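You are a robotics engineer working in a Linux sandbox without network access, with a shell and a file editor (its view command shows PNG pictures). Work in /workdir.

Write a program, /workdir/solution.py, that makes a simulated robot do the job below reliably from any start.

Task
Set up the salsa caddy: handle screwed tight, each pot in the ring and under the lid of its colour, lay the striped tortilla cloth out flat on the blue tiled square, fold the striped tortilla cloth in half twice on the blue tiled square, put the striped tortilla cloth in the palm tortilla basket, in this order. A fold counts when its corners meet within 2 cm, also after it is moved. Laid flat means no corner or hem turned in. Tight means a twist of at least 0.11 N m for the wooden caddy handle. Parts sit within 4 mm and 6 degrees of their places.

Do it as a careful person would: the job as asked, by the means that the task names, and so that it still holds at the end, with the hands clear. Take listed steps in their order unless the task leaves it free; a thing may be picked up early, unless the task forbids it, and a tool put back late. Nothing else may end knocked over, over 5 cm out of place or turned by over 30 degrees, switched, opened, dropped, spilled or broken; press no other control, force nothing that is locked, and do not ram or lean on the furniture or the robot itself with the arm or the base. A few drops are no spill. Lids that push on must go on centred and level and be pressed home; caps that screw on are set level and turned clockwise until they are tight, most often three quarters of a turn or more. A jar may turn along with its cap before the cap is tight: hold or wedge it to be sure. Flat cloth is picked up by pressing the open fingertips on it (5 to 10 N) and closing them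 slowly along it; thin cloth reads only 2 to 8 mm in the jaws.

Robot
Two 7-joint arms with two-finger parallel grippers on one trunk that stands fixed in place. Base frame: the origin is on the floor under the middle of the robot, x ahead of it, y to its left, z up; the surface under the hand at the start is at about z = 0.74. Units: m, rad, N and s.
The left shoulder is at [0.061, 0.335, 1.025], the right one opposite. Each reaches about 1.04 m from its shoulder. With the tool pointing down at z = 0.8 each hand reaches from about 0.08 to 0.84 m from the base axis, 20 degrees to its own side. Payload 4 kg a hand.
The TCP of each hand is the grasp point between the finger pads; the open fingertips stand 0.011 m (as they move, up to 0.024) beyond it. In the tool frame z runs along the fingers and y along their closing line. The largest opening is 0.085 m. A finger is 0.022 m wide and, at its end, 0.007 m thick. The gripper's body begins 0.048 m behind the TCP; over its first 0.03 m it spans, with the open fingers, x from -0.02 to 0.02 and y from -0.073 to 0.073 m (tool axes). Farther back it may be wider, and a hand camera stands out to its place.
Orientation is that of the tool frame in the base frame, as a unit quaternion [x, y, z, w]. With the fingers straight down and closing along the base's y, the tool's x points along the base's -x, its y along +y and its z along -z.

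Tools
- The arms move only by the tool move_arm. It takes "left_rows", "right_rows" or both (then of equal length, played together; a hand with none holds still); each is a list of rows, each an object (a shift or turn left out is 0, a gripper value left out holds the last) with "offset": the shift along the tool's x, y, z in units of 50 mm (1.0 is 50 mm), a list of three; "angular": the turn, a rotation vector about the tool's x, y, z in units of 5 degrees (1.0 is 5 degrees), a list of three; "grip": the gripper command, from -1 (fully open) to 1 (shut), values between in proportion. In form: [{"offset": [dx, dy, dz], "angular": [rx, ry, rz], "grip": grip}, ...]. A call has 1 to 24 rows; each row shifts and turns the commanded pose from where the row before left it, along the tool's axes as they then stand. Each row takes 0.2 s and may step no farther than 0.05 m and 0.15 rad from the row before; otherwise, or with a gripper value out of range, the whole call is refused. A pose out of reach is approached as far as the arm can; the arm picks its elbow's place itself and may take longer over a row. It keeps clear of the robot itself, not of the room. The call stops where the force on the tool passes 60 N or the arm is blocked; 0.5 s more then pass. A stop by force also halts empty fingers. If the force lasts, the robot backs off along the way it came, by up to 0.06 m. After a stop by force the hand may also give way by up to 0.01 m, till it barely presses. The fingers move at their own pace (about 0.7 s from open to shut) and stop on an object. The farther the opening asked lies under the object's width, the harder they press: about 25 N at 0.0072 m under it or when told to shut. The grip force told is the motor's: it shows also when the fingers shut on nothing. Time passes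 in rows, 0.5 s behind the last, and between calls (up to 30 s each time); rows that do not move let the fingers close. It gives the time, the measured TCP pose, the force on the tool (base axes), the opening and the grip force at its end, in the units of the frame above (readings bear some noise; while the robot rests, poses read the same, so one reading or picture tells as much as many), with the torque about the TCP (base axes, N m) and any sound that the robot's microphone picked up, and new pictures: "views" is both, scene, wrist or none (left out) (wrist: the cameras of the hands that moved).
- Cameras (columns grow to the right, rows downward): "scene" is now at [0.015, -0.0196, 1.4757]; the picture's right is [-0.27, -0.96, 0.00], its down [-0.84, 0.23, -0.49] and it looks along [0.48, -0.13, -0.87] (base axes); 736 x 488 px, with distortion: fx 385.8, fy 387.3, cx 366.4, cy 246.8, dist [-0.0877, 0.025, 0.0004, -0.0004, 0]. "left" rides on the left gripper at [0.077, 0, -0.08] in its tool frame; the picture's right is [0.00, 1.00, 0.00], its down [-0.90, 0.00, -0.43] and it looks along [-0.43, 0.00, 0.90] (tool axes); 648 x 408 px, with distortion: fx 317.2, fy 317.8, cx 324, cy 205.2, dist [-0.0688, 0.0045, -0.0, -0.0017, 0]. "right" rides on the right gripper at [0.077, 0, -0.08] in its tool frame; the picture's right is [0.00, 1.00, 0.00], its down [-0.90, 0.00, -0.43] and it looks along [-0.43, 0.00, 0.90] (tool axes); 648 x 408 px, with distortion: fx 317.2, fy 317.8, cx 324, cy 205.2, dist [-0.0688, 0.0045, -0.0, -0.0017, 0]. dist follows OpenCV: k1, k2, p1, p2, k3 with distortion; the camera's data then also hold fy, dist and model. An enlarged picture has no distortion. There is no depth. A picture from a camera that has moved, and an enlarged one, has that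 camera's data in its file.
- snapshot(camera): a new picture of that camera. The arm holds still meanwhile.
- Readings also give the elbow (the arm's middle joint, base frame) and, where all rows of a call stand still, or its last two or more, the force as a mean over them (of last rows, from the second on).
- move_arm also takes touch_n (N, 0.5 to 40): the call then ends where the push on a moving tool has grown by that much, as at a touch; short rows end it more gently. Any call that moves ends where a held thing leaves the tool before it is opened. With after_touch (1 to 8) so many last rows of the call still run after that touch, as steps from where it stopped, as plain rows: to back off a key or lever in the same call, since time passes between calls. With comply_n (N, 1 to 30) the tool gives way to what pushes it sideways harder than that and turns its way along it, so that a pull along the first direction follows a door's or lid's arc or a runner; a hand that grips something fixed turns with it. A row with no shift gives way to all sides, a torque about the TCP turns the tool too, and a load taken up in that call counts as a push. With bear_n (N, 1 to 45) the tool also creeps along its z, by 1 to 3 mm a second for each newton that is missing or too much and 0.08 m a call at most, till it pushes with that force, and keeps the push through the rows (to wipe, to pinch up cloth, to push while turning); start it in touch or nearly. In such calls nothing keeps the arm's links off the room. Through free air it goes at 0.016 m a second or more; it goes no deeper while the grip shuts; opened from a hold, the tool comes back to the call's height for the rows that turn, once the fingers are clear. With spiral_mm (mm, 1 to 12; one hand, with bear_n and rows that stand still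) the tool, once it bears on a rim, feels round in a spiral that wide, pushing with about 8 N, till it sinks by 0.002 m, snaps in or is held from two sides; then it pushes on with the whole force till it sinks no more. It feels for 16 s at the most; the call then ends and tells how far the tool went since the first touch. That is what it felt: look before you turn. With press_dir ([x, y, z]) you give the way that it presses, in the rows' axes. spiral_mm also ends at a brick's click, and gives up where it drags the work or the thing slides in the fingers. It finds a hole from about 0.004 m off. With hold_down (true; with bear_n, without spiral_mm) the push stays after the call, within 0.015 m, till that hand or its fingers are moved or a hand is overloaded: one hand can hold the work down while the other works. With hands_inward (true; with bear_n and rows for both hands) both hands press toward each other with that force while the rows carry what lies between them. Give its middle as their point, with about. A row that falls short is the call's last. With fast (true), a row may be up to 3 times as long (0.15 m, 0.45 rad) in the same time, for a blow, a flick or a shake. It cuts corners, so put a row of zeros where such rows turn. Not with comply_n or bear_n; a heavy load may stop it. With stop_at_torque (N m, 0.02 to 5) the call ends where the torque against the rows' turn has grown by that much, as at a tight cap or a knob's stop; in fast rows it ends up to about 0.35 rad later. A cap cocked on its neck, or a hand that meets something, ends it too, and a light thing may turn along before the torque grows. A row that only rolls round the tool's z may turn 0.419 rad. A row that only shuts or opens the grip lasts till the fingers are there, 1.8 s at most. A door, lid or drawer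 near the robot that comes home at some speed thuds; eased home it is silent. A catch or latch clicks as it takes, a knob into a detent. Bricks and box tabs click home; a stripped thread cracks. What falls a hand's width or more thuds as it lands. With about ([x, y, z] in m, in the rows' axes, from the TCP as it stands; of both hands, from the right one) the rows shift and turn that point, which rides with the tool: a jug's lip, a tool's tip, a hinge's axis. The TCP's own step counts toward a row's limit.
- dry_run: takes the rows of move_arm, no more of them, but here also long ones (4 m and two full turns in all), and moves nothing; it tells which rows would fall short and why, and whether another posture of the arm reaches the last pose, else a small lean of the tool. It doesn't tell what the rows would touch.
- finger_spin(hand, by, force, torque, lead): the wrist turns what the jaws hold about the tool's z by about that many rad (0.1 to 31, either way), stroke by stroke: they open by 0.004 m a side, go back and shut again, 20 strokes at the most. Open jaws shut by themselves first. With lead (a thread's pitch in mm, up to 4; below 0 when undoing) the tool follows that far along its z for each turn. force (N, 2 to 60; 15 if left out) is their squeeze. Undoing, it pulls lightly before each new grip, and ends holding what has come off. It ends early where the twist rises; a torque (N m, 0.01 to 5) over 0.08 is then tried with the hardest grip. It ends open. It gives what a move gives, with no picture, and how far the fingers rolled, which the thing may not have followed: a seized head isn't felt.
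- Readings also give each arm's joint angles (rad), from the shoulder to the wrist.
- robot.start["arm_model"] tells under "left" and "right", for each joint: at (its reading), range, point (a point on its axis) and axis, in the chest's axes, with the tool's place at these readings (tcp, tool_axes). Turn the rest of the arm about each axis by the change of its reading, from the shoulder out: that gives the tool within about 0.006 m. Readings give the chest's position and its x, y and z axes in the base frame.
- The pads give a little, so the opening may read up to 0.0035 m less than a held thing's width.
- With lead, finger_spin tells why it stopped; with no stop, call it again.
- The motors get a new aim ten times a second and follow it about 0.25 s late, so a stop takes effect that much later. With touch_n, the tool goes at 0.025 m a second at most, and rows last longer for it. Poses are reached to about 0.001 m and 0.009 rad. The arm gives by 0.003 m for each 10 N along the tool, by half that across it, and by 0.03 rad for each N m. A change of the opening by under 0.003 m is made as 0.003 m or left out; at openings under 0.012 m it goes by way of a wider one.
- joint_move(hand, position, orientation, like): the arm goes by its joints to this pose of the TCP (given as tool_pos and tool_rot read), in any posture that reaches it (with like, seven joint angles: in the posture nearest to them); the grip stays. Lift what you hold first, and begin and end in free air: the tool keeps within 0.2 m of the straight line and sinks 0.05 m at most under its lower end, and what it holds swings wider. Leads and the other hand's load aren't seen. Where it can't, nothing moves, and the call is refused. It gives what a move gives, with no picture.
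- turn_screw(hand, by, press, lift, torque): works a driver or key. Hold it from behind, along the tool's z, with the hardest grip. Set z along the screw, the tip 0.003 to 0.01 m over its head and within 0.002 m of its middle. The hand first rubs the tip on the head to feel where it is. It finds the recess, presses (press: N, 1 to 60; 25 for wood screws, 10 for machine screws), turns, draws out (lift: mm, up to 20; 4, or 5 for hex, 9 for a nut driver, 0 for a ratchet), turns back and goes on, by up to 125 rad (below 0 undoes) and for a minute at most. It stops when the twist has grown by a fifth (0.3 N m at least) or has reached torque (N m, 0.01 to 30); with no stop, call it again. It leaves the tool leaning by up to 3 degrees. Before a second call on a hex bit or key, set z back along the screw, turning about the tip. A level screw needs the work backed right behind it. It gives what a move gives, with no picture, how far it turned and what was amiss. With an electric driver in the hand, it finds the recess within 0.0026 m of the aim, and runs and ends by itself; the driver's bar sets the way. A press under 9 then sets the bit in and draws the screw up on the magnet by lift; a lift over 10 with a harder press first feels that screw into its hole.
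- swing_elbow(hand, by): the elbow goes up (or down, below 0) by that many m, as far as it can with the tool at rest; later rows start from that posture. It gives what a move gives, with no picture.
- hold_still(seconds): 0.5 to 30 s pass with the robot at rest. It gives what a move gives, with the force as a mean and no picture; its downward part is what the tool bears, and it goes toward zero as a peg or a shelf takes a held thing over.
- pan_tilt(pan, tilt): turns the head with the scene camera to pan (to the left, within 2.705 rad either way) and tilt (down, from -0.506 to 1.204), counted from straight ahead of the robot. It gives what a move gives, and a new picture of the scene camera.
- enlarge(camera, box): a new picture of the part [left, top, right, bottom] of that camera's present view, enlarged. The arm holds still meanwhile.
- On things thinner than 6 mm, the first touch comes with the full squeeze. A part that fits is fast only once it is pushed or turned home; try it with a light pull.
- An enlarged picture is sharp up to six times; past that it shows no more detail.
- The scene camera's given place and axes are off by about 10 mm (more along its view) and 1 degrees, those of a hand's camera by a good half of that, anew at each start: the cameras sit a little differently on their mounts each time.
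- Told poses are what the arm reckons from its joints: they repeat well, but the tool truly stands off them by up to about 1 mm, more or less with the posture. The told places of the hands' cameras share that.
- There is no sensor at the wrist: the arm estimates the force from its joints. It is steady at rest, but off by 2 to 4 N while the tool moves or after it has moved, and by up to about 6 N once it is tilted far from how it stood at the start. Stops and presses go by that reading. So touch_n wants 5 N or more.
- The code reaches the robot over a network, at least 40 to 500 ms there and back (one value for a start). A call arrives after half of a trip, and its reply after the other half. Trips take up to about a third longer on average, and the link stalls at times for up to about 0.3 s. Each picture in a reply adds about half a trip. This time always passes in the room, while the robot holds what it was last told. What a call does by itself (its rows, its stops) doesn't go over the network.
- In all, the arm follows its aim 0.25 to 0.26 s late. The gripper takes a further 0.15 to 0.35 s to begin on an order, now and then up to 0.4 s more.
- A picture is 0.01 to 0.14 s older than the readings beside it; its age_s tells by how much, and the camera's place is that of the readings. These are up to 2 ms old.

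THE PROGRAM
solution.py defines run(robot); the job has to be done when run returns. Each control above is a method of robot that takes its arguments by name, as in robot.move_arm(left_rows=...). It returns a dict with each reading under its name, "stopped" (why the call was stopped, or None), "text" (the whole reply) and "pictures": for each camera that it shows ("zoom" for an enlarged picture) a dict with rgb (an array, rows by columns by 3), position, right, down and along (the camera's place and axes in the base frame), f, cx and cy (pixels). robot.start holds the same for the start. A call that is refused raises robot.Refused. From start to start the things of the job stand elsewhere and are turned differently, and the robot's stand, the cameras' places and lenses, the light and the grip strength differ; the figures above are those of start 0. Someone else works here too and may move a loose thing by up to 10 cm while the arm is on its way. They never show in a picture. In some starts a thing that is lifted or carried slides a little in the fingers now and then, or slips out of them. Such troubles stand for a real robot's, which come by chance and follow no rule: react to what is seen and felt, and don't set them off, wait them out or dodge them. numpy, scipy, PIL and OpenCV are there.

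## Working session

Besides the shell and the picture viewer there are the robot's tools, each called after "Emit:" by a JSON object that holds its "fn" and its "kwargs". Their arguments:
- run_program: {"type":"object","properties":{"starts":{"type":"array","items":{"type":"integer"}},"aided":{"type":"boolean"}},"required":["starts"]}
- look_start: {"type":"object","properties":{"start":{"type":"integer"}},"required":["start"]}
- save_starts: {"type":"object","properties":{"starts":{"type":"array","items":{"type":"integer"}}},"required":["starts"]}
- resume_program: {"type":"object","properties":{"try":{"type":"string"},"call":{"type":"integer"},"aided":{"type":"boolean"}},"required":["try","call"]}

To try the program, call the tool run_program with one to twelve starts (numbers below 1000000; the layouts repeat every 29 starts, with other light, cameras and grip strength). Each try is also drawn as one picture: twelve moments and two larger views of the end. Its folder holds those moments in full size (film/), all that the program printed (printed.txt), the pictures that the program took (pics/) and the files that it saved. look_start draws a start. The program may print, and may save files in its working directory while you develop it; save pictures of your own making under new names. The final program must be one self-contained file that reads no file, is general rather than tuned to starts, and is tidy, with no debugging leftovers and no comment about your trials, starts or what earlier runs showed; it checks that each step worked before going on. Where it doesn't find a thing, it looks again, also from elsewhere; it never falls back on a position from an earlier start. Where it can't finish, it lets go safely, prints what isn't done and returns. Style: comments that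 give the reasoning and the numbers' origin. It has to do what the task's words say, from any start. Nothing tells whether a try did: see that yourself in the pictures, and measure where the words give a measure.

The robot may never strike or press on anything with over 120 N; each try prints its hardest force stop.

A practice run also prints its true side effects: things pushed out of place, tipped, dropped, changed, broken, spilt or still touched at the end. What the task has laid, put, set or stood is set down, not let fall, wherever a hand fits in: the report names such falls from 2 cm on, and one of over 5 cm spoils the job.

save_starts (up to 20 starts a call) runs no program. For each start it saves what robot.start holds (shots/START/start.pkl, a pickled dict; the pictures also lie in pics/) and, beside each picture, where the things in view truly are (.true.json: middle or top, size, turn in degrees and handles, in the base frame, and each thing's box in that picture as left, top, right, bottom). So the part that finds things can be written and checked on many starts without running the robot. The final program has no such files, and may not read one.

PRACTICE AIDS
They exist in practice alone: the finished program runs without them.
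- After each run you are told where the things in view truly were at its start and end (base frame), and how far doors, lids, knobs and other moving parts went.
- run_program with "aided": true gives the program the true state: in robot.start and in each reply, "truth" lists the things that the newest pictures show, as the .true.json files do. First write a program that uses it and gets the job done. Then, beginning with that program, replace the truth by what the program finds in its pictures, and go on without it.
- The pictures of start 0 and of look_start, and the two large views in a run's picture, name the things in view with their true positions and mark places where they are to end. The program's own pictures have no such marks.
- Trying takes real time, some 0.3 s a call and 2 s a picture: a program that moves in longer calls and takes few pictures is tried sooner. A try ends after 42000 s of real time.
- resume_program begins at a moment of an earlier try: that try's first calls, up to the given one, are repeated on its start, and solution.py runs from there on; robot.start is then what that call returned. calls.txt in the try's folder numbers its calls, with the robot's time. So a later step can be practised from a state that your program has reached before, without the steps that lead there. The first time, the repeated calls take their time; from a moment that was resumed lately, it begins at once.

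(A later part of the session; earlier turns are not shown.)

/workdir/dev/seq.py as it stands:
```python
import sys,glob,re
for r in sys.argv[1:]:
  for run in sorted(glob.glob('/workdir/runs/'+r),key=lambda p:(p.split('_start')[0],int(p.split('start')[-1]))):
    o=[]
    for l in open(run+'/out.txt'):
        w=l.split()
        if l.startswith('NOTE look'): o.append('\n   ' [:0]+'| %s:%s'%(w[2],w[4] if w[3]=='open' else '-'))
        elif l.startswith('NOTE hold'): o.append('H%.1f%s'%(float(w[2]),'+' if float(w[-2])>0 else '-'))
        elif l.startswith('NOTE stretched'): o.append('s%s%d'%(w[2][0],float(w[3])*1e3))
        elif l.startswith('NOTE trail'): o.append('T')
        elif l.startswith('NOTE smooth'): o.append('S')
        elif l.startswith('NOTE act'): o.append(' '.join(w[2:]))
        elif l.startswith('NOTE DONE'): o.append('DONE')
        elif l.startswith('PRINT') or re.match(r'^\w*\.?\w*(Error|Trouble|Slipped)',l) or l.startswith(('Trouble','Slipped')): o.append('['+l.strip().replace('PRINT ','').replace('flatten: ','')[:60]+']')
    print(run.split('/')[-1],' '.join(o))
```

Emit:
{"fn": "run_program", "kwargs": {"starts": [186,187,188,189,190,191,192,193,194,195,196,197], "aided": true}}

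```text
start 186: the program ran to its end; ended at 1030 s after 396 calls; force stops 0; side effects: none; picture: runs/093_start186/film.png
truly, at the start (base frame, m): stone caddy base middle [0.548, -0.47, 0.756], turned 72.0 degrees; red salsa pot middle [0.334, -0.142, 0.761], turned 92.0 degrees; red pot lid middle [0.285, -0.389, 0.763], turned -90.0 degrees; green salsa pot middle [0.365, -0.389, 0.769], turned -90.0 degrees; green pot lid middle [0.257, -0.489, 0.763], turned -46.0 degrees; white cream pot middle [0.365, -0.467, 0.769], turned -90.0 degrees; white pot lid middle [0.28, -0.262, 0.76], turned -2.0 degrees; wooden caddy handle middle [0.355, -0.545, 0.81], turned -90.0 degrees; striped tortilla cloth middle [0.595, 0.273, 0.756], its own corners [[0.703, 0.233, 0.747], [0.659, 0.313, 0.748], [0.555, 0.239, 0.744], [0.645, 0.254, 0.761]], 19% lying open; blue tiled square top [0.415, -0.07, 0.74], turned 90.0 degrees; tortilla basket top [0.325, 0.258, 0.745], turned -89.0 degrees; purple prep board middle [0.325, -0.425, 0.744], turned -90.0 degrees; palm tortilla basket middle [0.325, 0.258, 0.76], turned -89.0 degrees; caddy leaflet middle [0.797, -0.071, 0.873], turned -105.0 degrees
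truly, at the end (base frame, m): stone caddy base middle [0.548, -0.47, 0.756], turned 72.0 degrees; red salsa pot middle [0.487, -0.45, 0.779], turned 71.0 degrees; red pot lid middle [0.486, -0.45, 0.809], turned -63.0 degrees; green salsa pot middle [0.562, -0.532, 0.779], turned -104.0 degrees; green pot lid middle [0.561, -0.531, 0.809], turned -28.0 degrees; white cream pot middle [0.595, -0.426, 0.779], turned -75.0 degrees; white pot lid middle [0.596, -0.426, 0.809], turned -27.0 degrees; wooden caddy handle middle [0.548, -0.47, 0.82], turned -69.0 degrees; striped tortilla cloth middle [0.332, 0.261, 0.749], its own corners [[0.261, 0.332, 0.746], [0.257, 0.323, 0.749], [0.261, 0.304, 0.755], [0.259, 0.327, 0.746]], 26% lying open; blue tiled square top [0.415, -0.07, 0.74], turned 90.0 degrees; tortilla basket top [0.325, 0.258, 0.745], turned -89.0 degrees; purple prep board middle [0.325, -0.425, 0.744], turned -90.0 degrees; palm tortilla basket middle [0.325, 0.258, 0.76], turned -89.0 degrees

start 187: the program ran to its end; ended at 1202 s after 481 calls; force stops 0; side effects: tortilla cloth is still touched; picture: runs/093_start187/film.png
truly, at the start (base frame, m): stone caddy base middle [0.552, -0.335, 0.756], turned 93.0 degrees; red salsa pot middle [0.315, -0.146, 0.761], turned -94.0 degrees; red pot lid middle [0.278, -0.393, 0.763], turned -89.0 degrees; green salsa pot middle [0.358, -0.392, 0.769], turned -89.0 degrees; green pot lid middle [0.263, -0.589, 0.761], turned 177.0 degrees; white cream pot middle [0.265, -0.473, 0.769], turned -112.0 degrees; white pot lid middle [0.278, -0.315, 0.763], turned -89.0 degrees; wooden caddy handle middle [0.35, -0.548, 0.81], turned -89.0 degrees; striped tortilla cloth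 middle [0.598, 0.305, 0.76], its own corners [[0.708, 0.247, 0.769], [0.66, 0.329, 0.746], [0.545, 0.282, 0.741], [0.641, 0.29, 0.76]], 18% lying open; blue tiled square top [0.415, -0.07, 0.74], turned 90.0 degrees; tortilla basket top [0.328, 0.265, 0.745], turned -93.0 degrees; purple prep board middle [0.319, -0.429, 0.744], turned -89.0 degrees; palm tortilla basket middle [0.328, 0.265, 0.76], turned -93.0 degrees
truly, at the end (base frame, m): stone caddy base middle [0.534, -0.375, 0.756], turned 92.0 degrees; red salsa pot middle [0.47, -0.378, 0.779], turned -164.0 degrees; red pot lid middle [0.471, -0.379, 0.809], turned -109.0 degrees; green salsa pot middle [0.568, -0.43, 0.779], turned -92.0 degrees; green pot lid middle [0.567, -0.429, 0.809], turned -142.0 degrees; wooden caddy handle middle [0.534, -0.375, 0.82], turned -50.0 degrees; striped tortilla cloth middle [0.422, -0.08, 0.745], its own corners [[0.313, -0.205, 0.741], [0.323, 0.056, 0.741], [0.569, 0.056, 0.746], [0.537, -0.222, 0.741]], 77% lying open; blue tiled square top [0.415, -0.07, 0.74], turned 90.0 degrees; tortilla basket top [0.328, 0.265, 0.745], turned -93.0 degrees; palm tortilla basket middle [0.328, 0.265, 0.76], turned -93.0 degrees; purple prep board middle [0.319, -0.429, 0.744], turned -89.0 degrees

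start 188: the program ran to its end; ended at 255 s after 122 calls; force stops 0; side effects: none; picture: runs/093_start188/film.png
truly, at the start (base frame, m): stone caddy base middle [0.559, -0.22, 0.756], turned -84.0 degrees; red salsa pot middle [0.363, -0.186, 0.769], turned 141.0 degrees; red pot lid middle [0.283, -0.288, 0.763], turned -88.0 degrees; green salsa pot middle [0.275, -0.47, 0.769], turned 65.0 degrees; green pot lid middle [0.285, -0.366, 0.763], turned -88.0 degrees; white cream pot middle [0.365, -0.363, 0.769], turned -88.0 degrees; white pot lid middle [0.28, -0.21, 0.763], turned -88.0 degrees; wooden caddy handle middle [0.357, -0.442, 0.81], turned -88.0 degrees; striped tortilla cloth middle [0.605, 0.383, 0.756], its own corners [[0.729, 0.35, 0.766], [0.675, 0.429, 0.743], [0.564, 0.349, 0.747], [0.629, 0.351, 0.747]], 24% lying open; blue tiled square top [0.415, 0.03, 0.74], turned 90.0 degrees; tortilla basket top [0.34, 0.361, 0.745], turned -88.0 degrees; purple prep board middle [0.324, -0.322, 0.744], turned -88.0 degrees; palm tortilla basket middle [0.34, 0.361, 0.76], turned -88.0 degrees; caddy leaflet middle [0.821, -0.075, 0.873], turned -90.0 degrees
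truly, at the end (base frame, m): stone caddy base middle [0.559, -0.22, 0.756], turned -84.0 degrees; red salsa pot middle [0.363, -0.186, 0.769], turned 141.0 degrees; red pot lid middle [0.283, -0.288, 0.763], turned -88.0 degrees; green salsa pot middle [0.275, -0.47, 0.769], turned 65.0 degrees; green pot lid middle [0.285, -0.366, 0.763], turned -88.0 degrees; white cream pot middle [0.365, -0.363, 0.769], turned -88.0 degrees; white pot lid middle [0.28, -0.21, 0.763], turned -88.0 degrees; wooden caddy handle middle [0.559, -0.22, 0.825], turned -56.0 degrees; striped tortilla cloth middle [0.605, 0.383, 0.756], its own corners [[0.729, 0.35, 0.766], [0.675, 0.429, 0.743], [0.564, 0.349, 0.747], [0.629, 0.351, 0.747]], 24% lying open; blue tiled square top [0.415, 0.03, 0.74], turned 90.0 degrees; tortilla basket top [0.34, 0.361, 0.745], turned -88.0 degrees; palm tortilla basket middle [0.34, 0.361, 0.76], turned -88.0 degrees; purple prep board middle [0.324, -0.322, 0.744], turned -88.0 degrees

start 189: the program ran to its end; ended at 1260 s after 541 calls; force stops 0; side effects: none; picture: runs/093_start189/film.png
truly, at the start (base frame, m): stone caddy base middle [0.682, -0.219, 0.756], turned 92.0 degrees; red salsa pot middle [0.512, -0.182, 0.769], turned 33.0 degrees; red pot lid middle [0.4, -0.283, 0.763], turned -90.0 degrees; green salsa pot middle [0.424, -0.478, 0.766], turned -69.0 degrees; green pot lid middle [0.429, -0.378, 0.763], turned 33.0 degrees; white cream pot middle [0.518, -0.352, 0.769], turned -88.0 degrees; white pot lid middle [0.424, -0.155, 0.761], turned 86.0 degrees; wooden caddy handle middle [0.511, -0.43, 0.81], turned -88.0 degrees; striped tortilla cloth middle [0.757, 0.376, 0.755], its own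 corners [[0.886, 0.349, 0.75], [0.825, 0.409, 0.746], [0.709, 0.391, 0.744], [0.762, 0.28, 0.745]], 25% lying open; blue tiled square top [0.565, 0.03, 0.74], turned 90.0 degrees; tortilla basket top [0.481, 0.357, 0.745], turned -85.0 degrees; purple prep board middle [0.477, -0.311, 0.744], turned -88.0 degrees; palm tortilla basket middle [0.481, 0.357, 0.76], turned -85.0 degrees
truly, at the end (base frame, m): stone caddy base middle [0.682, -0.263, 0.756], turned 92.0 degrees; red salsa pot middle [0.618, -0.265, 0.779], turned 51.0 degrees; red pot lid middle [0.618, -0.265, 0.809], turned -64.0 degrees; green salsa pot middle [0.716, -0.317, 0.779], turned -50.0 degrees; green pot lid middle [0.715, -0.316, 0.809], turned 40.0 degrees; white cream pot middle [0.712, -0.207, 0.779], turned -67.0 degrees; white pot lid middle [0.712, -0.206, 0.809], turned 71.0 degrees; wooden caddy handle middle [0.682, -0.263, 0.82], turned -61.0 degrees; striped tortilla cloth middle [0.563, 0.029, 0.742], its own corners [[0.709, 0.179, 0.745], [0.709, -0.118, 0.741], [0.42, -0.117, 0.746], [0.419, 0.168, 0.742]], 98% lying open; blue tiled square top [0.565, 0.03, 0.74], turned 90.0 degrees; tortilla basket top [0.481, 0.357, 0.745], turned -85.0 degrees; palm tortilla basket middle [0.481, 0.357, 0.76], turned -85.0 degrees; purple prep board middle [0.477, -0.311, 0.744], turned -88.0 degrees

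start 190: the program ran to its end; ended at 497 s after 206 calls; force stops 0; side effects: none; picture: runs/093_start190/film.png
truly, at the start (base frame, m): stone caddy base middle [0.585, -0.22, 0.756], turned -90.0 degrees; red salsa pot middle [0.423, -0.136, 0.769], turned -94.0 degrees; red pot lid middle [0.322, -0.246, 0.763], turned -91.0 degrees; green salsa pot middle [0.402, -0.247, 0.769], turned -91.0 degrees; green pot lid middle [0.276, -0.32, 0.762], turned -172.0 degrees; white cream pot middle [0.401, -0.325, 0.769], turned -91.0 degrees; white pot lid middle [0.323, -0.168, 0.763], turned -91.0 degrees; wooden caddy handle middle [0.39, -0.403, 0.81], turned -91.0 degrees; striped tortilla cloth middle [0.668, 0.474, 0.757], its own corners [[0.78, 0.442, 0.75], [0.714, 0.498, 0.742], [0.664, 0.479, 0.771], [0.723, 0.442, 0.779]], 20% lying open; blue tiled square top [0.465, 0.08, 0.74], turned 90.0 degrees; tortilla basket top [0.393, 0.397, 0.745], turned -87.0 degrees; palm tortilla basket middle [0.393, 0.397, 0.76], turned -87.0 degrees; purple prep board middle [0.362, -0.283, 0.744], turned -91.0 degrees; caddy leaflet middle [0.835, 0.104, 0.873], turned -86.0 degrees
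truly, at the end (base frame, m): stone caddy base middle [0.585, -0.22, 0.756], turned -90.0 degrees; red salsa pot middle [0.423, -0.136, 0.769], turned -94.0 degrees; red pot lid middle [0.322, -0.246, 0.763], turned -91.0 degrees; green salsa pot middle [0.553, -0.164, 0.779], turned -88.0 degrees; green pot lid middle [0.262, -0.323, 0.758], turned -174.0 degrees; white cream pot middle [0.401, -0.325, 0.769], turned -91.0 degrees; white pot lid middle [0.323, -0.168, 0.763], turned -91.0 degrees; wooden caddy handle middle [0.585, -0.22, 0.82], turned -65.0 degrees; striped tortilla cloth middle [0.668, 0.474, 0.757], its own corners [[0.78, 0.442, 0.75], [0.714, 0.498, 0.742], [0.664, 0.479, 0.771], [0.723, 0.442, 0.779]], 20% lying open; blue tiled square top [0.465, 0.08, 0.74], turned 90.0 degrees; tortilla basket top [0.393, 0.397, 0.745], turned -87.0 degrees; palm tortilla basket middle [0.393, 0.397, 0.76], turned -87.0 degrees; purple prep board middle [0.362, -0.283, 0.744], turned -91.0 degrees

start 191: the program ran to its end; ended at 1206 s after 503 calls; force stops 0; side effects: tortilla cloth is still touched; picture: runs/093_start191/film.png
truly, at the start (base frame, m): stone caddy base middle [0.546, -0.375, 0.756], turned 176.0 degrees; red salsa pot middle [0.387, -0.33, 0.769], turned 163.0 degrees; red pot lid middle [0.286, -0.434, 0.763], turned -91.0 degrees; green salsa pot middle [0.366, -0.435, 0.769], turned -91.0 degrees; green pot lid middle [0.279, -0.573, 0.763], turned -56.0 degrees; white cream pot middle [0.365, -0.513, 0.769], turned -91.0 degrees; white pot lid middle [0.283, -0.349, 0.763], turned -58.0 degrees; wooden caddy handle middle [0.354, -0.591, 0.81], turned -91.0 degrees; striped tortilla cloth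 middle [0.617, 0.272, 0.758], its own corners [[0.746, 0.277, 0.743], [0.655, 0.309, 0.741], [0.538, 0.227, 0.741], [0.678, 0.244, 0.774]], 20% lying open; blue tiled square top [0.415, -0.12, 0.74], turned 90.0 degrees; tortilla basket top [0.332, 0.186, 0.745], turned -96.0 degrees; palm tortilla basket middle [0.332, 0.186, 0.76], turned -96.0 degrees; purple prep board middle [0.326, -0.471, 0.744], turned -91.0 degrees
truly, at the end (base frame, m): stone caddy base middle [0.546, -0.419, 0.756], turned 177.0 degrees; red pot lid middle [0.542, -0.484, 0.809], turned -80.0 degrees; wooden caddy handle middle [0.546, -0.419, 0.82], turned -49.0 degrees; striped tortilla cloth middle [0.164, -0.086, 0.856], its own corners [[0.146, 0.069, 0.785], [0.157, 0.047, 0.78], [0.16, -0.243, 0.816], [0.167, -0.218, 0.794]], 14% lying open; blue tiled square top [0.415, -0.12, 0.74], turned 90.0 degrees; tortilla basket top [0.332, 0.186, 0.745], turned -96.0 degrees; palm tortilla basket middle [0.332, 0.186, 0.76], turned -96.0 degrees; purple prep board middle [0.326, -0.471, 0.744], turned -91.0 degrees

start 192: the program ran to its end; ended at 1228 s after 535 calls; force stops 0; side effects: tortilla cloth is still touched; picture: runs/093_start192/film.png
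truly, at the start (base frame, m): stone caddy base middle [0.658, -0.358, 0.756], turned 92.0 degrees; red salsa pot middle [0.455, -0.256, 0.765], turned -4.0 degrees; red pot lid middle [0.373, -0.584, 0.761], turned -153.0 degrees; green salsa pot middle [0.499, -0.383, 0.769], turned 37.0 degrees; green pot lid middle [0.346, -0.379, 0.763], turned 87.0 degrees; white cream pot middle [0.395, -0.47, 0.769], turned -126.0 degrees; white pot lid middle [0.37, -0.291, 0.763], turned 167.0 degrees; wooden caddy handle middle [0.455, -0.545, 0.81], turned -90.0 degrees; striped tortilla cloth middle [0.707, 0.329, 0.756], its own corners [[0.773, 0.248, 0.741], [0.765, 0.332, 0.744], [0.699, 0.348, 0.766], [0.747, 0.293, 0.77]], 21% lying open; blue tiled square top [0.515, -0.07, 0.74], turned 90.0 degrees; tortilla basket top [0.446, 0.239, 0.745], turned -95.0 degrees; palm tortilla basket middle [0.446, 0.239, 0.76], turned -95.0 degrees; purple prep board middle [0.425, -0.425, 0.744], turned -90.0 degrees; caddy leaflet middle [0.897, -0.24, 0.873], turned -91.0 degrees
truly, at the end (base frame, m): stone caddy base middle [0.649, -0.379, 0.756], turned 92.0 degrees; red salsa pot middle [0.585, -0.381, 0.779], turned -72.0 degrees; red pot lid middle [0.585, -0.382, 0.809], turned -148.0 degrees; green salsa pot middle [0.682, -0.433, 0.779], turned 26.0 degrees; green pot lid middle [0.683, -0.433, 0.809], turned 90.0 degrees; white cream pot middle [0.679, -0.322, 0.779], turned -105.0 degrees; white pot lid middle [0.68, -0.322, 0.809], turned 159.0 degrees; wooden caddy handle middle [0.649, -0.379, 0.82], turned -61.0 degrees; striped tortilla cloth middle [0.509, -0.073, 0.743], its own corners [[0.64, 0.074, 0.741], [0.638, -0.222, 0.747], [0.382, -0.221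, 0.741], [0.382, 0.075, 0.742]], 88% lying open; blue tiled square top [0.515, -0.07, 0.74], turned 90.0 degrees; tortilla basket top [0.446, 0.239, 0.745], turned -95.0 degrees; palm tortilla basket middle [0.446, 0.239, 0.76], turned -95.0 degrees; purple prep board middle [0.425, -0.425, 0.744], turned -90.0 degrees; caddy leaflet middle [0.897, -0.24, 0.873], turned -91.0 degrees

start 193: the program ran to its end; ended at 1015 s after 437 calls; force stops 0; side effects: none; picture: runs/093_start193/film.png
truly, at the start (base frame, m): stone caddy base middle [0.555, -0.258, 0.756], turned -85.0 degrees; red salsa pot middle [0.415, -0.031, 0.761], turned -25.0 degrees; red pot lid middle [0.285, -0.289, 0.763], turned -90.0 degrees; green salsa pot middle [0.386, -0.287, 0.769], turned 79.0 degrees; green pot lid middle [0.275, -0.47, 0.763], turned 68.0 degrees; white cream pot middle [0.264, -0.384, 0.769], turned -11.0 degrees; white pot lid middle [0.284, -0.044, 0.755], turned -174.0 degrees; wooden caddy handle middle [0.355, -0.445, 0.81], turned -90.0 degrees; striped tortilla cloth middle [0.593, 0.344, 0.756], its own corners [[0.712, 0.295, 0.764], [0.667, 0.384, 0.741], [0.553, 0.332, 0.741], [0.623, 0.312, 0.751]], 25% lying open; blue tiled square top [0.415, 0.03, 0.74], turned 90.0 degrees; tortilla basket top [0.341, 0.337, 0.745], turned -97.0 degrees; palm tortilla basket middle [0.341, 0.337, 0.76], turned -97.0 degrees; purple prep board middle [0.325, -0.325, 0.744], turned -90.0 degrees; caddy leaflet middle [0.812, 0.046, 0.873], turned -97.0 degrees
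truly, at the end (base frame, m): stone caddy base middle [0.546, -0.278, 0.756], turned -85.0 degrees; red salsa pot middle [0.609, -0.272, 0.779], turned -60.0 degrees; red pot lid middle [0.61, -0.273, 0.809], turned -95.0 degrees; green salsa pot middle [0.509, -0.226, 0.779], turned 71.0 degrees; green pot lid middle [0.509, -0.225, 0.809], turned 115.0 degrees; white cream pot middle [0.519, -0.336, 0.779], turned 3.0 degrees; white pot lid middle [0.52, -0.335, 0.809], turned 133.0 degrees; wooden caddy handle middle [0.546, -0.278, 0.82], turned -55.0 degrees; striped tortilla cloth middle [0.348, 0.34, 0.748], its own corners [[0.286, 0.419, 0.75], [0.286, 0.418, 0.747], [0.286, 0.413, 0.75], [0.284, 0.41, 0.749]], 26% lying open; blue tiled square top [0.415, 0.03, 0.74], turned 90.0 degrees; tortilla basket top [0.341, 0.337, 0.745], turned -97.0 degrees; palm tortilla basket middle [0.341, 0.337, 0.76], turned -97.0 degrees; purple prep board middle [0.325, -0.325, 0.744], turned -90.0 degrees

start 194: the program ran to its end; ended at 1142 s after 467 calls; force stops 0; side effects: none; picture: runs/093_start194/film.png
truly, at the start (base frame, m): stone caddy base middle [0.602, -0.356, 0.756], turned -93.0 degrees; red salsa pot middle [0.437, -0.217, 0.769], turned -93.0 degrees; red pot lid middle [0.33, -0.235, 0.763], turned -104.0 degrees; green salsa pot middle [0.433, -0.295, 0.769], turned -93.0 degrees; green pot lid middle [0.349, -0.369, 0.763], turned -93.0 degrees; white cream pot middle [0.429, -0.373, 0.769], turned -93.0 degrees; white pot lid middle [0.322, -0.022, 0.755], turned -166.0 degrees; wooden caddy handle middle [0.415, -0.45, 0.81], turned -93.0 degrees; striped tortilla cloth middle [0.687, 0.399, 0.759],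 its own corners [[0.81, 0.364, 0.741], [0.761, 0.415, 0.741], [0.649, 0.41, 0.749], [0.708, 0.395, 0.767]], 22% lying open; blue tiled square top [0.465, 0.03, 0.74], turned 90.0 degrees; tortilla basket top [0.391, 0.363, 0.745], turned -98.0 degrees; palm tortilla basket middle [0.391, 0.363, 0.76], turned -98.0 degrees; purple prep board middle [0.391, -0.329, 0.744], turned -93.0 degrees; caddy leaflet middle [0.835, -0.136, 0.873], turned -91.0 degrees
truly, at the end (base frame, m): stone caddy base middle [0.602, -0.356, 0.756], turned -93.0 degrees; red salsa pot middle [0.666, -0.36, 0.779], turned -114.0 degrees; red pot lid middle [0.665, -0.36, 0.809], turned -127.0 degrees; green salsa pot middle [0.573, -0.299, 0.779], turned -91.0 degrees; green pot lid middle [0.573, -0.298, 0.809], turned -90.0 degrees; white cream pot middle [0.567, -0.41, 0.779], turned -95.0 degrees; white pot lid middle [0.566, -0.409, 0.809], turned 135.0 degrees; wooden caddy handle middle [0.602, -0.356, 0.82], turned -74.0 degrees; striped tortilla cloth middle [0.4, 0.377, 0.751], its own corners [[0.363, 0.467, 0.755], [0.343, 0.461, 0.752], [0.337, 0.455, 0.746], [0.334, 0.433, 0.746]], 26% lying open; blue tiled square top [0.465, 0.03, 0.74], turned 90.0 degrees; tortilla basket top [0.391, 0.363, 0.745], turned -98.0 degrees; palm tortilla basket middle [0.391, 0.363, 0.76], turned -98.0 degrees; purple prep board middle [0.391, -0.329, 0.744], turned -93.0 degrees

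start 195: the program ran to its end; ended at 1348 s after 506 calls; force stops 0; side effects: tortilla cloth is still touched; picture: runs/093_start195/film.png
truly, at the start (base frame, m): stone caddy base middle [0.564, -0.454, 0.756], turned 2.0 degrees; red salsa pot middle [0.319, -0.177, 0.761], turned -162.0 degrees; red pot lid middle [0.285, -0.439, 0.763], turned -90.0 degrees; green salsa pot middle [0.365, -0.439, 0.769], turned -90.0 degrees; green pot lid middle [0.256, -0.567, 0.763], turned 28.0 degrees; white cream pot middle [0.365, -0.517, 0.769], turned -90.0 degrees; white pot lid middle [0.285, -0.361, 0.763], turned -90.0 degrees; wooden caddy handle middle [0.355, -0.595, 0.81], turned -90.0 degrees; striped tortilla cloth middle [0.653, 0.305, 0.756], its own corners [[0.745, 0.247, 0.745], [0.708, 0.325, 0.741], [0.647, 0.306, 0.772], [0.704, 0.282, 0.762]], 20% lying open; blue tiled square top [0.415, -0.12, 0.74], turned 90.0 degrees; tortilla basket top [0.334, 0.196, 0.745], turned -90.0 degrees; purple prep board middle [0.325, -0.475, 0.744], turned -90.0 degrees; caddy leaflet middle [0.806, -0.192, 0.873], turned -85.0 degrees; palm tortilla basket middle [0.334, 0.196, 0.76], turned -90.0 degrees
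truly, at the end (base frame, m): stone caddy base middle [0.564, -0.454, 0.756], turned 2.0 degrees; red salsa pot middle [0.562, -0.39, 0.779], turned 162.0 degrees; red pot lid middle [0.562, -0.39, 0.809], turned -70.0 degrees; green salsa pot middle [0.51, -0.488, 0.779], turned -92.0 degrees; green pot lid middle [0.511, -0.487, 0.809], turned 57.0 degrees; white cream pot middle [0.622, -0.483, 0.779], turned -68.0 degrees; white pot lid middle [0.62, -0.483, 0.809], turned -99.0 degrees; wooden caddy handle middle [0.564, -0.454, 0.82], turned -59.0 degrees; striped tortilla cloth middle [0.459, -0.121, 0.766], its own corners [[0.494, -0.056, 0.756], [0.493, -0.062, 0.773], [0.442, -0.206, 0.741], [0.488, -0.063, 0.751]], 18% lying open; blue tiled square top [0.415, -0.12, 0.74], turned 90.0 degrees; tortilla basket top [0.334, 0.196, 0.745], turned -90.0 degrees; palm tortilla basket middle [0.334, 0.196, 0.76], turned -90.0 degrees; caddy leaflet middle [0.806, -0.192, 0.873], turned -85.0 degrees; purple prep board middle [0.325, -0.475, 0.744], turned -90.0 degrees

start 196: the program ran to its end; ended at 1151 s after 450 calls; force stops 0; side effects: tortilla cloth is still touched; picture: runs/093_start196/film.png
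truly, at the start (base frame, m): stone caddy base middle [0.592, -0.344, 0.756], turned -104.0 degrees; red salsa pot middle [0.456, -0.114, 0.761], turned -30.0 degrees; red pot lid middle [0.335, -0.339, 0.763], turned -90.0 degrees; green salsa pot middle [0.415, -0.339, 0.769], turned -90.0 degrees; green pot lid middle [0.335, -0.417, 0.763], turned -90.0 degrees; white cream pot middle [0.33, -0.503, 0.769], turned -53.0 degrees; white pot lid middle [0.335, -0.261, 0.763], turned -90.0 degrees; wooden caddy handle middle [0.405, -0.495, 0.81], turned -90.0 degrees; striped tortilla cloth middle [0.669, 0.304, 0.757], its own corners [[0.79, 0.253, 0.768], [0.72, 0.335, 0.744], [0.61, 0.274, 0.742], [0.715, 0.296, 0.76]], 20% lying open; blue tiled square top [0.465, -0.02, 0.74], turned 90.0 degrees; tortilla basket top [0.394, 0.291, 0.745], turned -94.0 degrees; purple prep board middle [0.375, -0.375, 0.744], turned -90.0 degrees; palm tortilla basket middle [0.394, 0.291, 0.76], turned -94.0 degrees; caddy leaflet middle [0.839, 0.028, 0.873], turned -104.0 degrees
truly, at the end (base frame, m): stone caddy base middle [0.592, -0.344, 0.756], turned -104.0 degrees; red salsa pot middle [0.654, -0.359, 0.779], turned -62.0 degrees; red pot lid middle [0.654, -0.359, 0.809], turned -91.0 degrees; green salsa pot middle [0.574, -0.282, 0.779], turned -103.0 degrees; green pot lid middle [0.575, -0.282, 0.809], turned -69.0 degrees; white cream pot middle [0.548, -0.39, 0.779], turned -28.0 degrees; white pot lid middle [0.548, -0.39, 0.809], turned -112.0 degrees; wooden caddy handle middle [0.592, -0.344, 0.82], turned -62.0 degrees; striped tortilla cloth middle [0.502, -0.015, 0.939], its own corners [[0.51, 0.128, 1.053], [0.518, 0.114, 0.815], [0.494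, -0.16, 0.798], [0.474, -0.149, 1.035]], 9% lying open; blue tiled square top [0.465, -0.02, 0.74], turned 90.0 degrees; tortilla basket top [0.394, 0.291, 0.745], turned -94.0 degrees; palm tortilla basket middle [0.394, 0.291, 0.76], turned -94.0 degrees; caddy leaflet middle [0.839, 0.028, 0.873], turned -104.0 degrees; purple prep board middle [0.375, -0.375, 0.744], turned -90.0 degrees

start 197: the program ran to its end; ended at 1004 s after 402 calls; force stops 0; side effects: none; picture: runs/093_start197/film.png
truly, at the start (base frame, m): stone caddy base middle [0.585, -0.27, 0.756], turned -90.0 degrees; red salsa pot middle [0.39, -0.034, 0.761], turned -132.0 degrees; red pot lid middle [0.335, -0.264, 0.763], turned -87.0 degrees; green salsa pot middle [0.44, -0.248, 0.769], turned -94.0 degrees; green pot lid middle [0.313, -0.463, 0.76], turned 16.0 degrees; white cream pot middle [0.397, -0.348, 0.769], turned 179.0 degrees; white pot lid middle [0.322, -0.161, 0.763], turned -110.0 degrees; wooden caddy handle middle [0.414, -0.415, 0.81], turned -87.0 degrees; striped tortilla cloth middle [0.644, 0.389, 0.757], its own corners [[0.764, 0.424, 0.741], [0.701, 0.443, 0.744], [0.588, 0.327, 0.741], [0.72, 0.376, 0.78]], 24% lying open; blue tiled square top [0.465, 0.03, 0.74], turned 90.0 degrees; tortilla basket top [0.385, 0.358, 0.745], turned -86.0 degrees; purple prep board middle [0.377, -0.297, 0.744], turned -87.0 degrees; palm tortilla basket middle [0.385, 0.358, 0.76], turned -86.0 degrees; caddy leaflet middle [0.836, 0.08, 0.873], turned -88.0 degrees
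truly, at the end (base frame, m): stone caddy base middle [0.585, -0.27, 0.756], turned -90.0 degrees; red salsa pot middle [0.649, -0.27, 0.779], turned -168.0 degrees; red pot lid middle [0.648, -0.27, 0.809], turned -95.0 degrees; green salsa pot middle [0.553, -0.215, 0.779], turned -112.0 degrees; green pot lid middle [0.553, -0.213, 0.809], turned 53.0 degrees; white cream pot middle [0.553, -0.326, 0.779], turned -177.0 degrees; white pot lid middle [0.553, -0.325, 0.809], turned -142.0 degrees; wooden caddy handle middle [0.585, -0.27, 0.82], turned -63.0 degrees; striped tortilla cloth middle [0.396, 0.358, 0.749], its own corners [[0.315, 0.415, 0.746], [0.315, 0.408, 0.757], [0.328, 0.427, 0.749], [0.315, 0.412, 0.746]], 26% lying open; blue tiled square top [0.465, 0.03, 0.74], turned 90.0 degrees; tortilla basket top [0.385, 0.358, 0.745], turned -86.0 degrees; palm tortilla basket middle [0.385, 0.358, 0.76], turned -86.0 degrees; purple prep board middle [0.377, -0.297, 0.744], turned -87.0 degrees
```

```bash
cd /workdir/dev; python3 seq.py '093*' | cut -c1-420; grep -h PRINT ../runs/093_start1{88,90}/out.txt | cut -c1-200; for s in 186 187 189 191 192 193 194 195 196 197; do echo $s; grep -h "PRINT" ../runs/093_start$s/out.txt | cut -c1-160; done
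```

```text
093_start186 CADDY@652 | 1:- | 2:0.25 H0.7- sT172 | 3:0.63 H1.5+ sT207 | 4:0.87 S0:39 | 5:0.94 S2:26 | 6:0.97 F1 | 7:0.49 F2 | 8:0.26 F3 | 9:0.07 | 10:0.26 DONE END 29
093_start187 CADDY@624 | 1:- | 2:0.33 H0.5- sT89 | 3:0.47 H0.8+ sT126 | 4:0.60 H1.4- sT197 | 5:0.79 S3:97x S0:50 | 6:0.93 S2:33 | 7:0.94 S1:40 | 8:0.97 H1.5+ | 9:0.93 S0:37 | 10:0.99 F1 | 11:0.51 F2x | 12:0.50 F2 | 13:0.27 [do: the cloth does not lie true after 2 folds] | 14:0.27 H0.9- sT85 | 15:0.61 H1.3- sT201 [TimeoutError] END 366
093_start188 [mount_handle: the handle does not stand on the stud] [mount_handle: the brown handle is no longer where it was see] [mount_handle: the brown handle is no longer where it was see] [mount_handle: the brown handle is no longer where it was see] [Not done: handle, red pot, green pot, white pot, red lid, gr] DONE END 166
093_start189 [place: stopped in row 2 (right hand): the held thing left th] [place: the white pot did not go into its seat] [place: the red lid did not go into its seat] CADDY@817 | 1:- | 2:0.35 H0.8- sT195 | 3:0.56 H1.2+ | 4:0.56 H1.4- | 5:0.85 H1.5+ | 6:0.98 F1 | 7:0.50 F2 | 8:0.27 [do: the cloth does not lie true after 2 folds] | 9:0.27 H1.0- sT83 | 10:0.47 H1.5+ [TimeoutError] END 414
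093_start190 [place: the fingers met something on the way to the green lid] [place: the fingers met something on the way to the green lid] [place: the fingers met something on the way to the green lid] [place: the fingers met something on the way to the green lid] [Not done: red pot, white pot, red lid, green lid, white lid,] DONE END 124
093_start191 [mount_handle: the handle does not stand on the stud] [place: stopped in row 11 (right hand): the held thing left t] CADDY@671 | 1:- | 2:0.21 H0.2+ H0.2- sF230 | 3:0.43 H0.9+ sT154 | 4:0.64 H0.9+ sT204 | 5:0.94 S1:30 | 6:0.98 F1 | 7:0.50 F2x | 8:0.48 F2 | 9:0.26 [do: the cloth does not lie true after 2 folds] | 10:0.26 H0.9- sT82 | 11:0.52 H1.4+ sT201 | 12:0.92 H1.5+ | 13:0.97 S1:14 | 14:0.98 [TimeoutErr
093_start192 CADDY@582 | 1:- | 2:0.38 H0.6- sT187 | 3:0.52 H1.0+ sT188 | 4:0.80 S1:58 | 5:0.85 S3:70 | 6:0.82 S2:44 | 7:0.86 S0:20 | 8:0.92 H1.5+ | 9:0.97 S2:15 | 10:0.98 F1 | 11:0.51 [do: the cloth does not lie true after 1 folds] | 12:0.51 H1.3- | 13:0.98 F1 | 14:0.51 F2 | 15:0.34 [do: the cloth does not lie true after 2 folds] | 16:0.34 H1.1+ sT73 | 17:0.57 H1.1+ sT208 | 18:0.98 S1:17 | 19:0.99 [TimeoutError] END 
093_start193 CADDY@592 | 1:0.07 | 2:0.23 H0.4- H0.4- H0.3- H0.2- sT146 | 3:0.45 H0.7+ sT214 | 4:0.57 H1.2- sT166 | 5:0.80 H1.4+ sT213 | 6:0.97 S1:15 | 7:0.98 F1 | 8:0.50 F2x | 9:0.48 F2 | 10:0.26 F3 | 11:0.11 | 12:0.25 DONE END 9
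093_start194 [place: the red lid is not seen in its place] CADDY@645 | 1:- | 2:0.24 H0.4- sT157 | 3:0.28 H0.7+ sT123 | 4:0.52 H0.7- sT166 | 5:0.79 H1.1+ sT209 | 6:0.83 S0:73 | 7:0.89 S2:41 | 8:0.95 S3:16 | 9:0.93 S1:16 | 10:0.97 F1 | 11:0.50 F2x | 12:0.49 F2 | 13:0.26 F3 | 14:0.02 | 15:0.25 DONE END 46
093_start195 [place: the white lid is not seen in its place] CADDY@756 | 1:- | 2:0.26 H0.2- sT194 | 3:0.48 H1.2+ [a pinch got no cloth] | 4:0.50 H1.4+ [a pinch got no cloth] | 5:0.51 H1.1+ [a pinch got no cloth] | 6:0.52 H1.3+ sT216 | 7:0.90 S0:37 | 8:0.95 S2:25 | 9:0.97 F1 | 10:0.50 F2x | 11:0.49 F2 | 12:0.26 [do: the cloth does not lie true after 2 folds] | 13:0.26 H0.6+ sT75 | 14:0.24 H0.8+ H0.6+ sT90 [TimeoutErro
093_start196 CADDY@629 | 1:- | 2:0.22 H0.2- sT134 | 3:0.19 H0.4+ sT86 | 4:0.26 H0.4+ sF231 | 5:0.62 H1.4- | 6:0.92 S0:40 | 7:0.96 S2:33 | 8:0.99 F1 | 9:0.51 F2 | 10:0.27 [do: the cloth does not lie true after 2 folds] | 11:0.28 H0.7- sT90 | 12:0.53 H1.0+ sT175 | 13:0.92 H1.4- [TimeoutError] END 384
093_start197 CADDY@634 | 1:- | 2:0.33 H0.4- sT144 | 3:0.53 H1.1+ sF229 | 4:0.87 S0:59 | 5:0.92 S3:25 | 6:0.92 S2:22 | 7:0.97 F1 | 8:0.49 F2 | 9:0.25 F3 | 10:0.08 | 11:0.25 DONE END 24
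PRINT mount_handle: the handle does not stand on the stud
PRINT mount_handle: the brown handle is no longer where it was seen
PRINT mount_handle: the brown handle is no longer where it was seen
PRINT mount_handle: the brown handle is no longer where it was seen
PRINT Not done: handle, red pot, green pot, white pot, red lid, green lid, white lid, cloth
PRINT place: the fingers met something on the way to the green lid
PRINT place: the fingers met something on the way to the green lid
PRINT place: the fingers met something on the way to the green lid
PRINT place: the fingers met something on the way to the green lid
PRINT Not done: red pot, white pot, red lid, green lid, white lid, cloth
186
187
PRINT do: the cloth does not lie true after 2 folds
189
PRINT place: stopped in row 2 (right hand): the held thing left the tool; the commanded pose is now the measured one
PRINT place: the white pot did not go into its seat
PRINT place: the red lid did not go into its seat
PRINT do: the cloth does not lie true after 2 folds
191
PRINT mount_handle: the handle does not stand on the stud
PRINT place: stopped in row 11 (right hand): the held thing left the tool; the commanded pose is now the measured one
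PRINT do: the cloth does not lie true after 2 folds
192
PRINT do: the cloth does not lie true after 1 folds
PRINT do: the cloth does not lie true after 2 folds
193
194
PRINT place: the red lid is not seen in its place
195
PRINT place: the white lid is not seen in its place
PRINT flatten: a pinch got no cloth
PRINT flatten: a pinch got no cloth
PRINT flatten: a pinch got no cloth
PRINT do: the cloth does not lie true after 2 folds
196
PRINT do: the cloth does not lie true after 2 folds
197
```

```bash
cd /workdir/dev; grep -E "NOTE|PRINT" ../runs/093_start188/out.txt | cut -c1-260; echo; grep -E "NOTE|PRINT" ../runs/093_start190/out.txt | cut -c1-260; echo;  grep -E "NOTE|PRINT" ../runs/093_start191/out.txt | head -30 | cut -c1-260
```

```text
NOTE layout stud [-2.1 -0.1] 0.96 | 0.70 | 0.99 H 0.74 loose rl0.98 rp0.99 gl0.86 gp0.85 wl0.93 wp0.89
NOTE stands brown handle s0.74 t0/0 e[-1.   0.6  1.1] 0.7667 0.0007
NOTE base 33 40
NOTE seat brown handle (0, 0) 0.0059
NOTE layout stud [-1.6 -0.5] 0.99 | 0.71 | 0.92 H 0.44 loose rl0.99 rp0.99 gl0.85 gp0.98 wl0.99 wp0.99
PRINT mount_handle: the handle does not stand on the stud
NOTE layout stud [-2.1 -0.1] 0.99 | 0.73 | 0.93 H 0.51 loose rl0.99 rp0.99 gl0.84 gp1.00 wl1.00 wp0.99
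NOTE stands brown handle s0.51 t0/0 e[ -0.8   7.9 -11. ] 0.1807 0.0022
PRINT mount_handle: the brown handle is no longer where it was seen
NOTE layout stud [-1.4 -0.5] 0.84 | 0.66 | 0.87 H 0.47 loose rl0.99 rp0.99 gl0.88 gp1.00 wl0.98 wp0.99
NOTE stands brown handle s0.47 t0/0 e[  0.1   7.7 -12.3] 0.115 0.001
PRINT mount_handle: the brown handle is no longer where it was seen
NOTE layout stud [-1.7 -0.4] 0.99 | 0.69 | 0.93 H 0.49 loose rl1.00 rp0.99 gl0.83 gp0.99 wl0.98 wp1.00
NOTE stands brown handle s0.49 t0/0 e[ -0.4   7.6 -11.6] 0.1581 0.0017
PRINT mount_handle: the brown handle is no longer where it was seen
PRINT Not done: handle, red pot, green pot, white pot, red lid, green lid, white lid, cloth
NOTE DONE
NOTE act END 166

NOTE layout stud [-1.2  0.4] 0.75 | 0.72 | 0.97 H 0.73 loose rl0.99 rp0.84 gp0.92 gl0.92 wl1.00 wp0.80
NOTE stands brown handle s0.73 t0/0 e[-0.4  0.3  0.6] 0.8167 0.0004
NOTE base 36 43
NOTE seat brown handle (0, 0) 0.0083
NOTE layout stud [-0.4  0.4] 0.93 | 0.71 | 0.84 H 0.33 loose rl0.99 rp0.79 gp0.93 gl0.94 wl1.00 wp0.79
NOTE base 34 41
NOTE twist 0.03 0.18
NOTE layout stud [-1.  -0.1] 0.78 | 0.67 | 0.84 H 0.78 loose rl0.98 rp0.80 gp0.90 gl0.91 wl0.99 wp0.80
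NOTE stands green pot s0.90 t2/0 e[-0.6 -0.7 -0.7] 0.85 0.0008
NOTE base 18 21
NOTE seat green pot (0, 0) -0.0009
NOTE layout stud [-0.6  0.6] 0.83 | green pot s0.89 t2/0 e[-0.6  0.  -0.6] | 0.86 H 0.83 loose rl0.93 rp0.82 gl0.94 wl0.99 wp0.80
NOTE closer green lid s0.94 t23/24 e[-0.8 -1.2 -0.7] green lid s1.00 t24/24 e[-0.6 -0.7 -0.9]
NOTE stands green lid s0.94 t24/24 e[-0.6 -0.7 -0.9] 1.0 0.0012
PRINT place: the fingers met something on the way to the green lid
NOTE layout stud [-0.7  0.5] 0.92 | green pot s0.89 t2/0 e[-0.7  0.1 -0.2] | 0.86 H 0.76 loose rl0.95 rp0.81 gl0.89 wl0.99 wp0.77
NOTE closer green lid s0.89 t14/15 e[-0.8 -0.3 -0.1] green lid s0.97 t15/15 e[-0.8 -0.  -0.7]
NOTE stands green lid s0.89 t15/15 e[-0.8 -0.  -0.7] 1.0 0.0014
PRINT place: the fingers met something on the way to the green lid
NOTE layout stud [-0.7  0.6] 0.78 | green pot s0.89 t2/0 e[-0.6  0.  -0.7] | 0.85 H 0.84 loose rl0.94 rp0.80 gl0.89 wl1.00 wp0.79
NOTE closer green lid s0.89 t14/15 e[-1.3 -0.4 -0.3] green lid s0.99 t14/15 e[-1.1 -0.4 -1.2]
NOTE stands green lid s0.89 t14/15 e[-1.1 -0.4 -1.2] 1.0 0.0013
PRINT place: the fingers met something on the way to the green lid
NOTE layout stud [-0.7  0.3] 0.92 | green pot s0.88 t2/0 e[-0.6 -0.1 -0.7] | 0.86 H 0.84 loose rl0.95 rp0.82 gl0.92 wl0.98 wp0.80
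NOTE closer green lid s0.92 t14/14 e[-1.  -0.8  0.4] green lid s0.99 t14/14 e[-0.9 -0.8 -0.1]
NOTE stands green lid s0.92 t14/14 e[-0.9 -0.8 -0.1] 1.0 0.0011
PRINT place: the fingers met something on the way to the green lid
PRINT Not done: red pot, white pot, red lid, green lid, white lid, cloth
NOTE DONE
NOTE act END 124

NOTE layout stud [-1.7  1.4] 0.87 | 0.64 | 0.89 H 0.66 loose rl0.95 rp0.82 gl0.73 gp0.97 wl0.98 wp0.94
NOTE stands brown handle s0.66 t0/0 e[-0.   1.3  0.9] 0.8 0.0005
NOTE base 33 41
NOTE seat brown handle (0, 0) 0.0061
NOTE layout stud [-2.   1.3] 0.83 | 0.65 | 0.94 H 0.40 loose rl0.99 rp0.85 gl0.84 gp0.95 wl1.00 wp0.99
PRINT mount_handle: the handle does not stand on the stud
NOTE layout stud [-2.   1.2] 0.75 | 0.65 | 0.88 H 0.82 loose rl1.00 rp0.89 gl0.91 gp0.97 wl1.00 wp0.94
NOTE base 34 42
NOTE twist 0.03 0.19
NOTE layout stud [-1.4  0.4] 0.78 | 0.72 | 0.97 H 0.78 loose rl1.00 rp0.86 gl0.88 gp0.98 wl1.00 wp1.00
NOTE stands white pot s1.00 t2/0 e[-1.  -0.2  0.6] 0.8667 0.0004
NOTE base 21 21
NOTE seat white pot (0, 0) 0.0005
NOTE layout stud [-1.2  0.9] 0.78 | 0.88 | white pot s0.97 t1/0 e[-0.6  0.1  0.6] H 0.80 loose rl1.00 rp0.80 gl0.80 gp0.97 wl1.00
NOTE stands white lid s1.00 t2/0 e[-0.4 -0.2  1.5] 1.0 0.0004
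NOTE base 23 23
NOTE seat white lid (0, 0) 0.0012
NOTE layout stud [-1.5  0.9] 0.68 | 0.76 | white lid s0.98 t1/0 e[-0.2  1.3  1.3] H 0.79 loose rl0.89 rp0.77 gl0.83 gp0.86
NOTE stands green pot s0.86 t1/0 e[-0.8 -0.3 -0.3] 0.827 0.0006
NOTE base 18 21
NOTE seat green pot (0, 0) 0.0001
NOTE layout stud [-1.1  1.2] 0.67 | green pot s0.98 t0/0 e[-0.6  0.2 -0.4] | white lid s0.96 t1/0 e[-0.1  1.1  0.9] H 0.78 loose rl0.96 rp0.83 gl0.83
NOTE stands green lid s0.83 t3/0 e[-1.2 -0.7  0.5] 0.9833 0.0011
NOTE base 22 24
NOTE seat green lid (0, 0) 0.0002
NOTE layout stud [-1.1  1.2] 0.67 | green lid s0.88 t2/0 e[0.1 0.1 1. ] | white lid s0.93 t1/0 e[-0.3  1.3  1.6] H 0.73 loose rl0.94 rp0.84
NOTE stands red pot s0.84 t1/0 e[-1.  -0.1 -0.3] 0.8739 0.0011
NOTE base 17 20
NOTE seat red pot (0, 0) -0.0001
NOTE layout stud [-1.2  1.1] red pot s0.81 t1/0 e[-0.4  0.2  0.2] | green lid s0.92 t1/0 e[-0.7  0.1  0.8] | white lid s0.98 t2/0 e[-0.1  1.1  1.4] H 0.83 loose rl0.93
```

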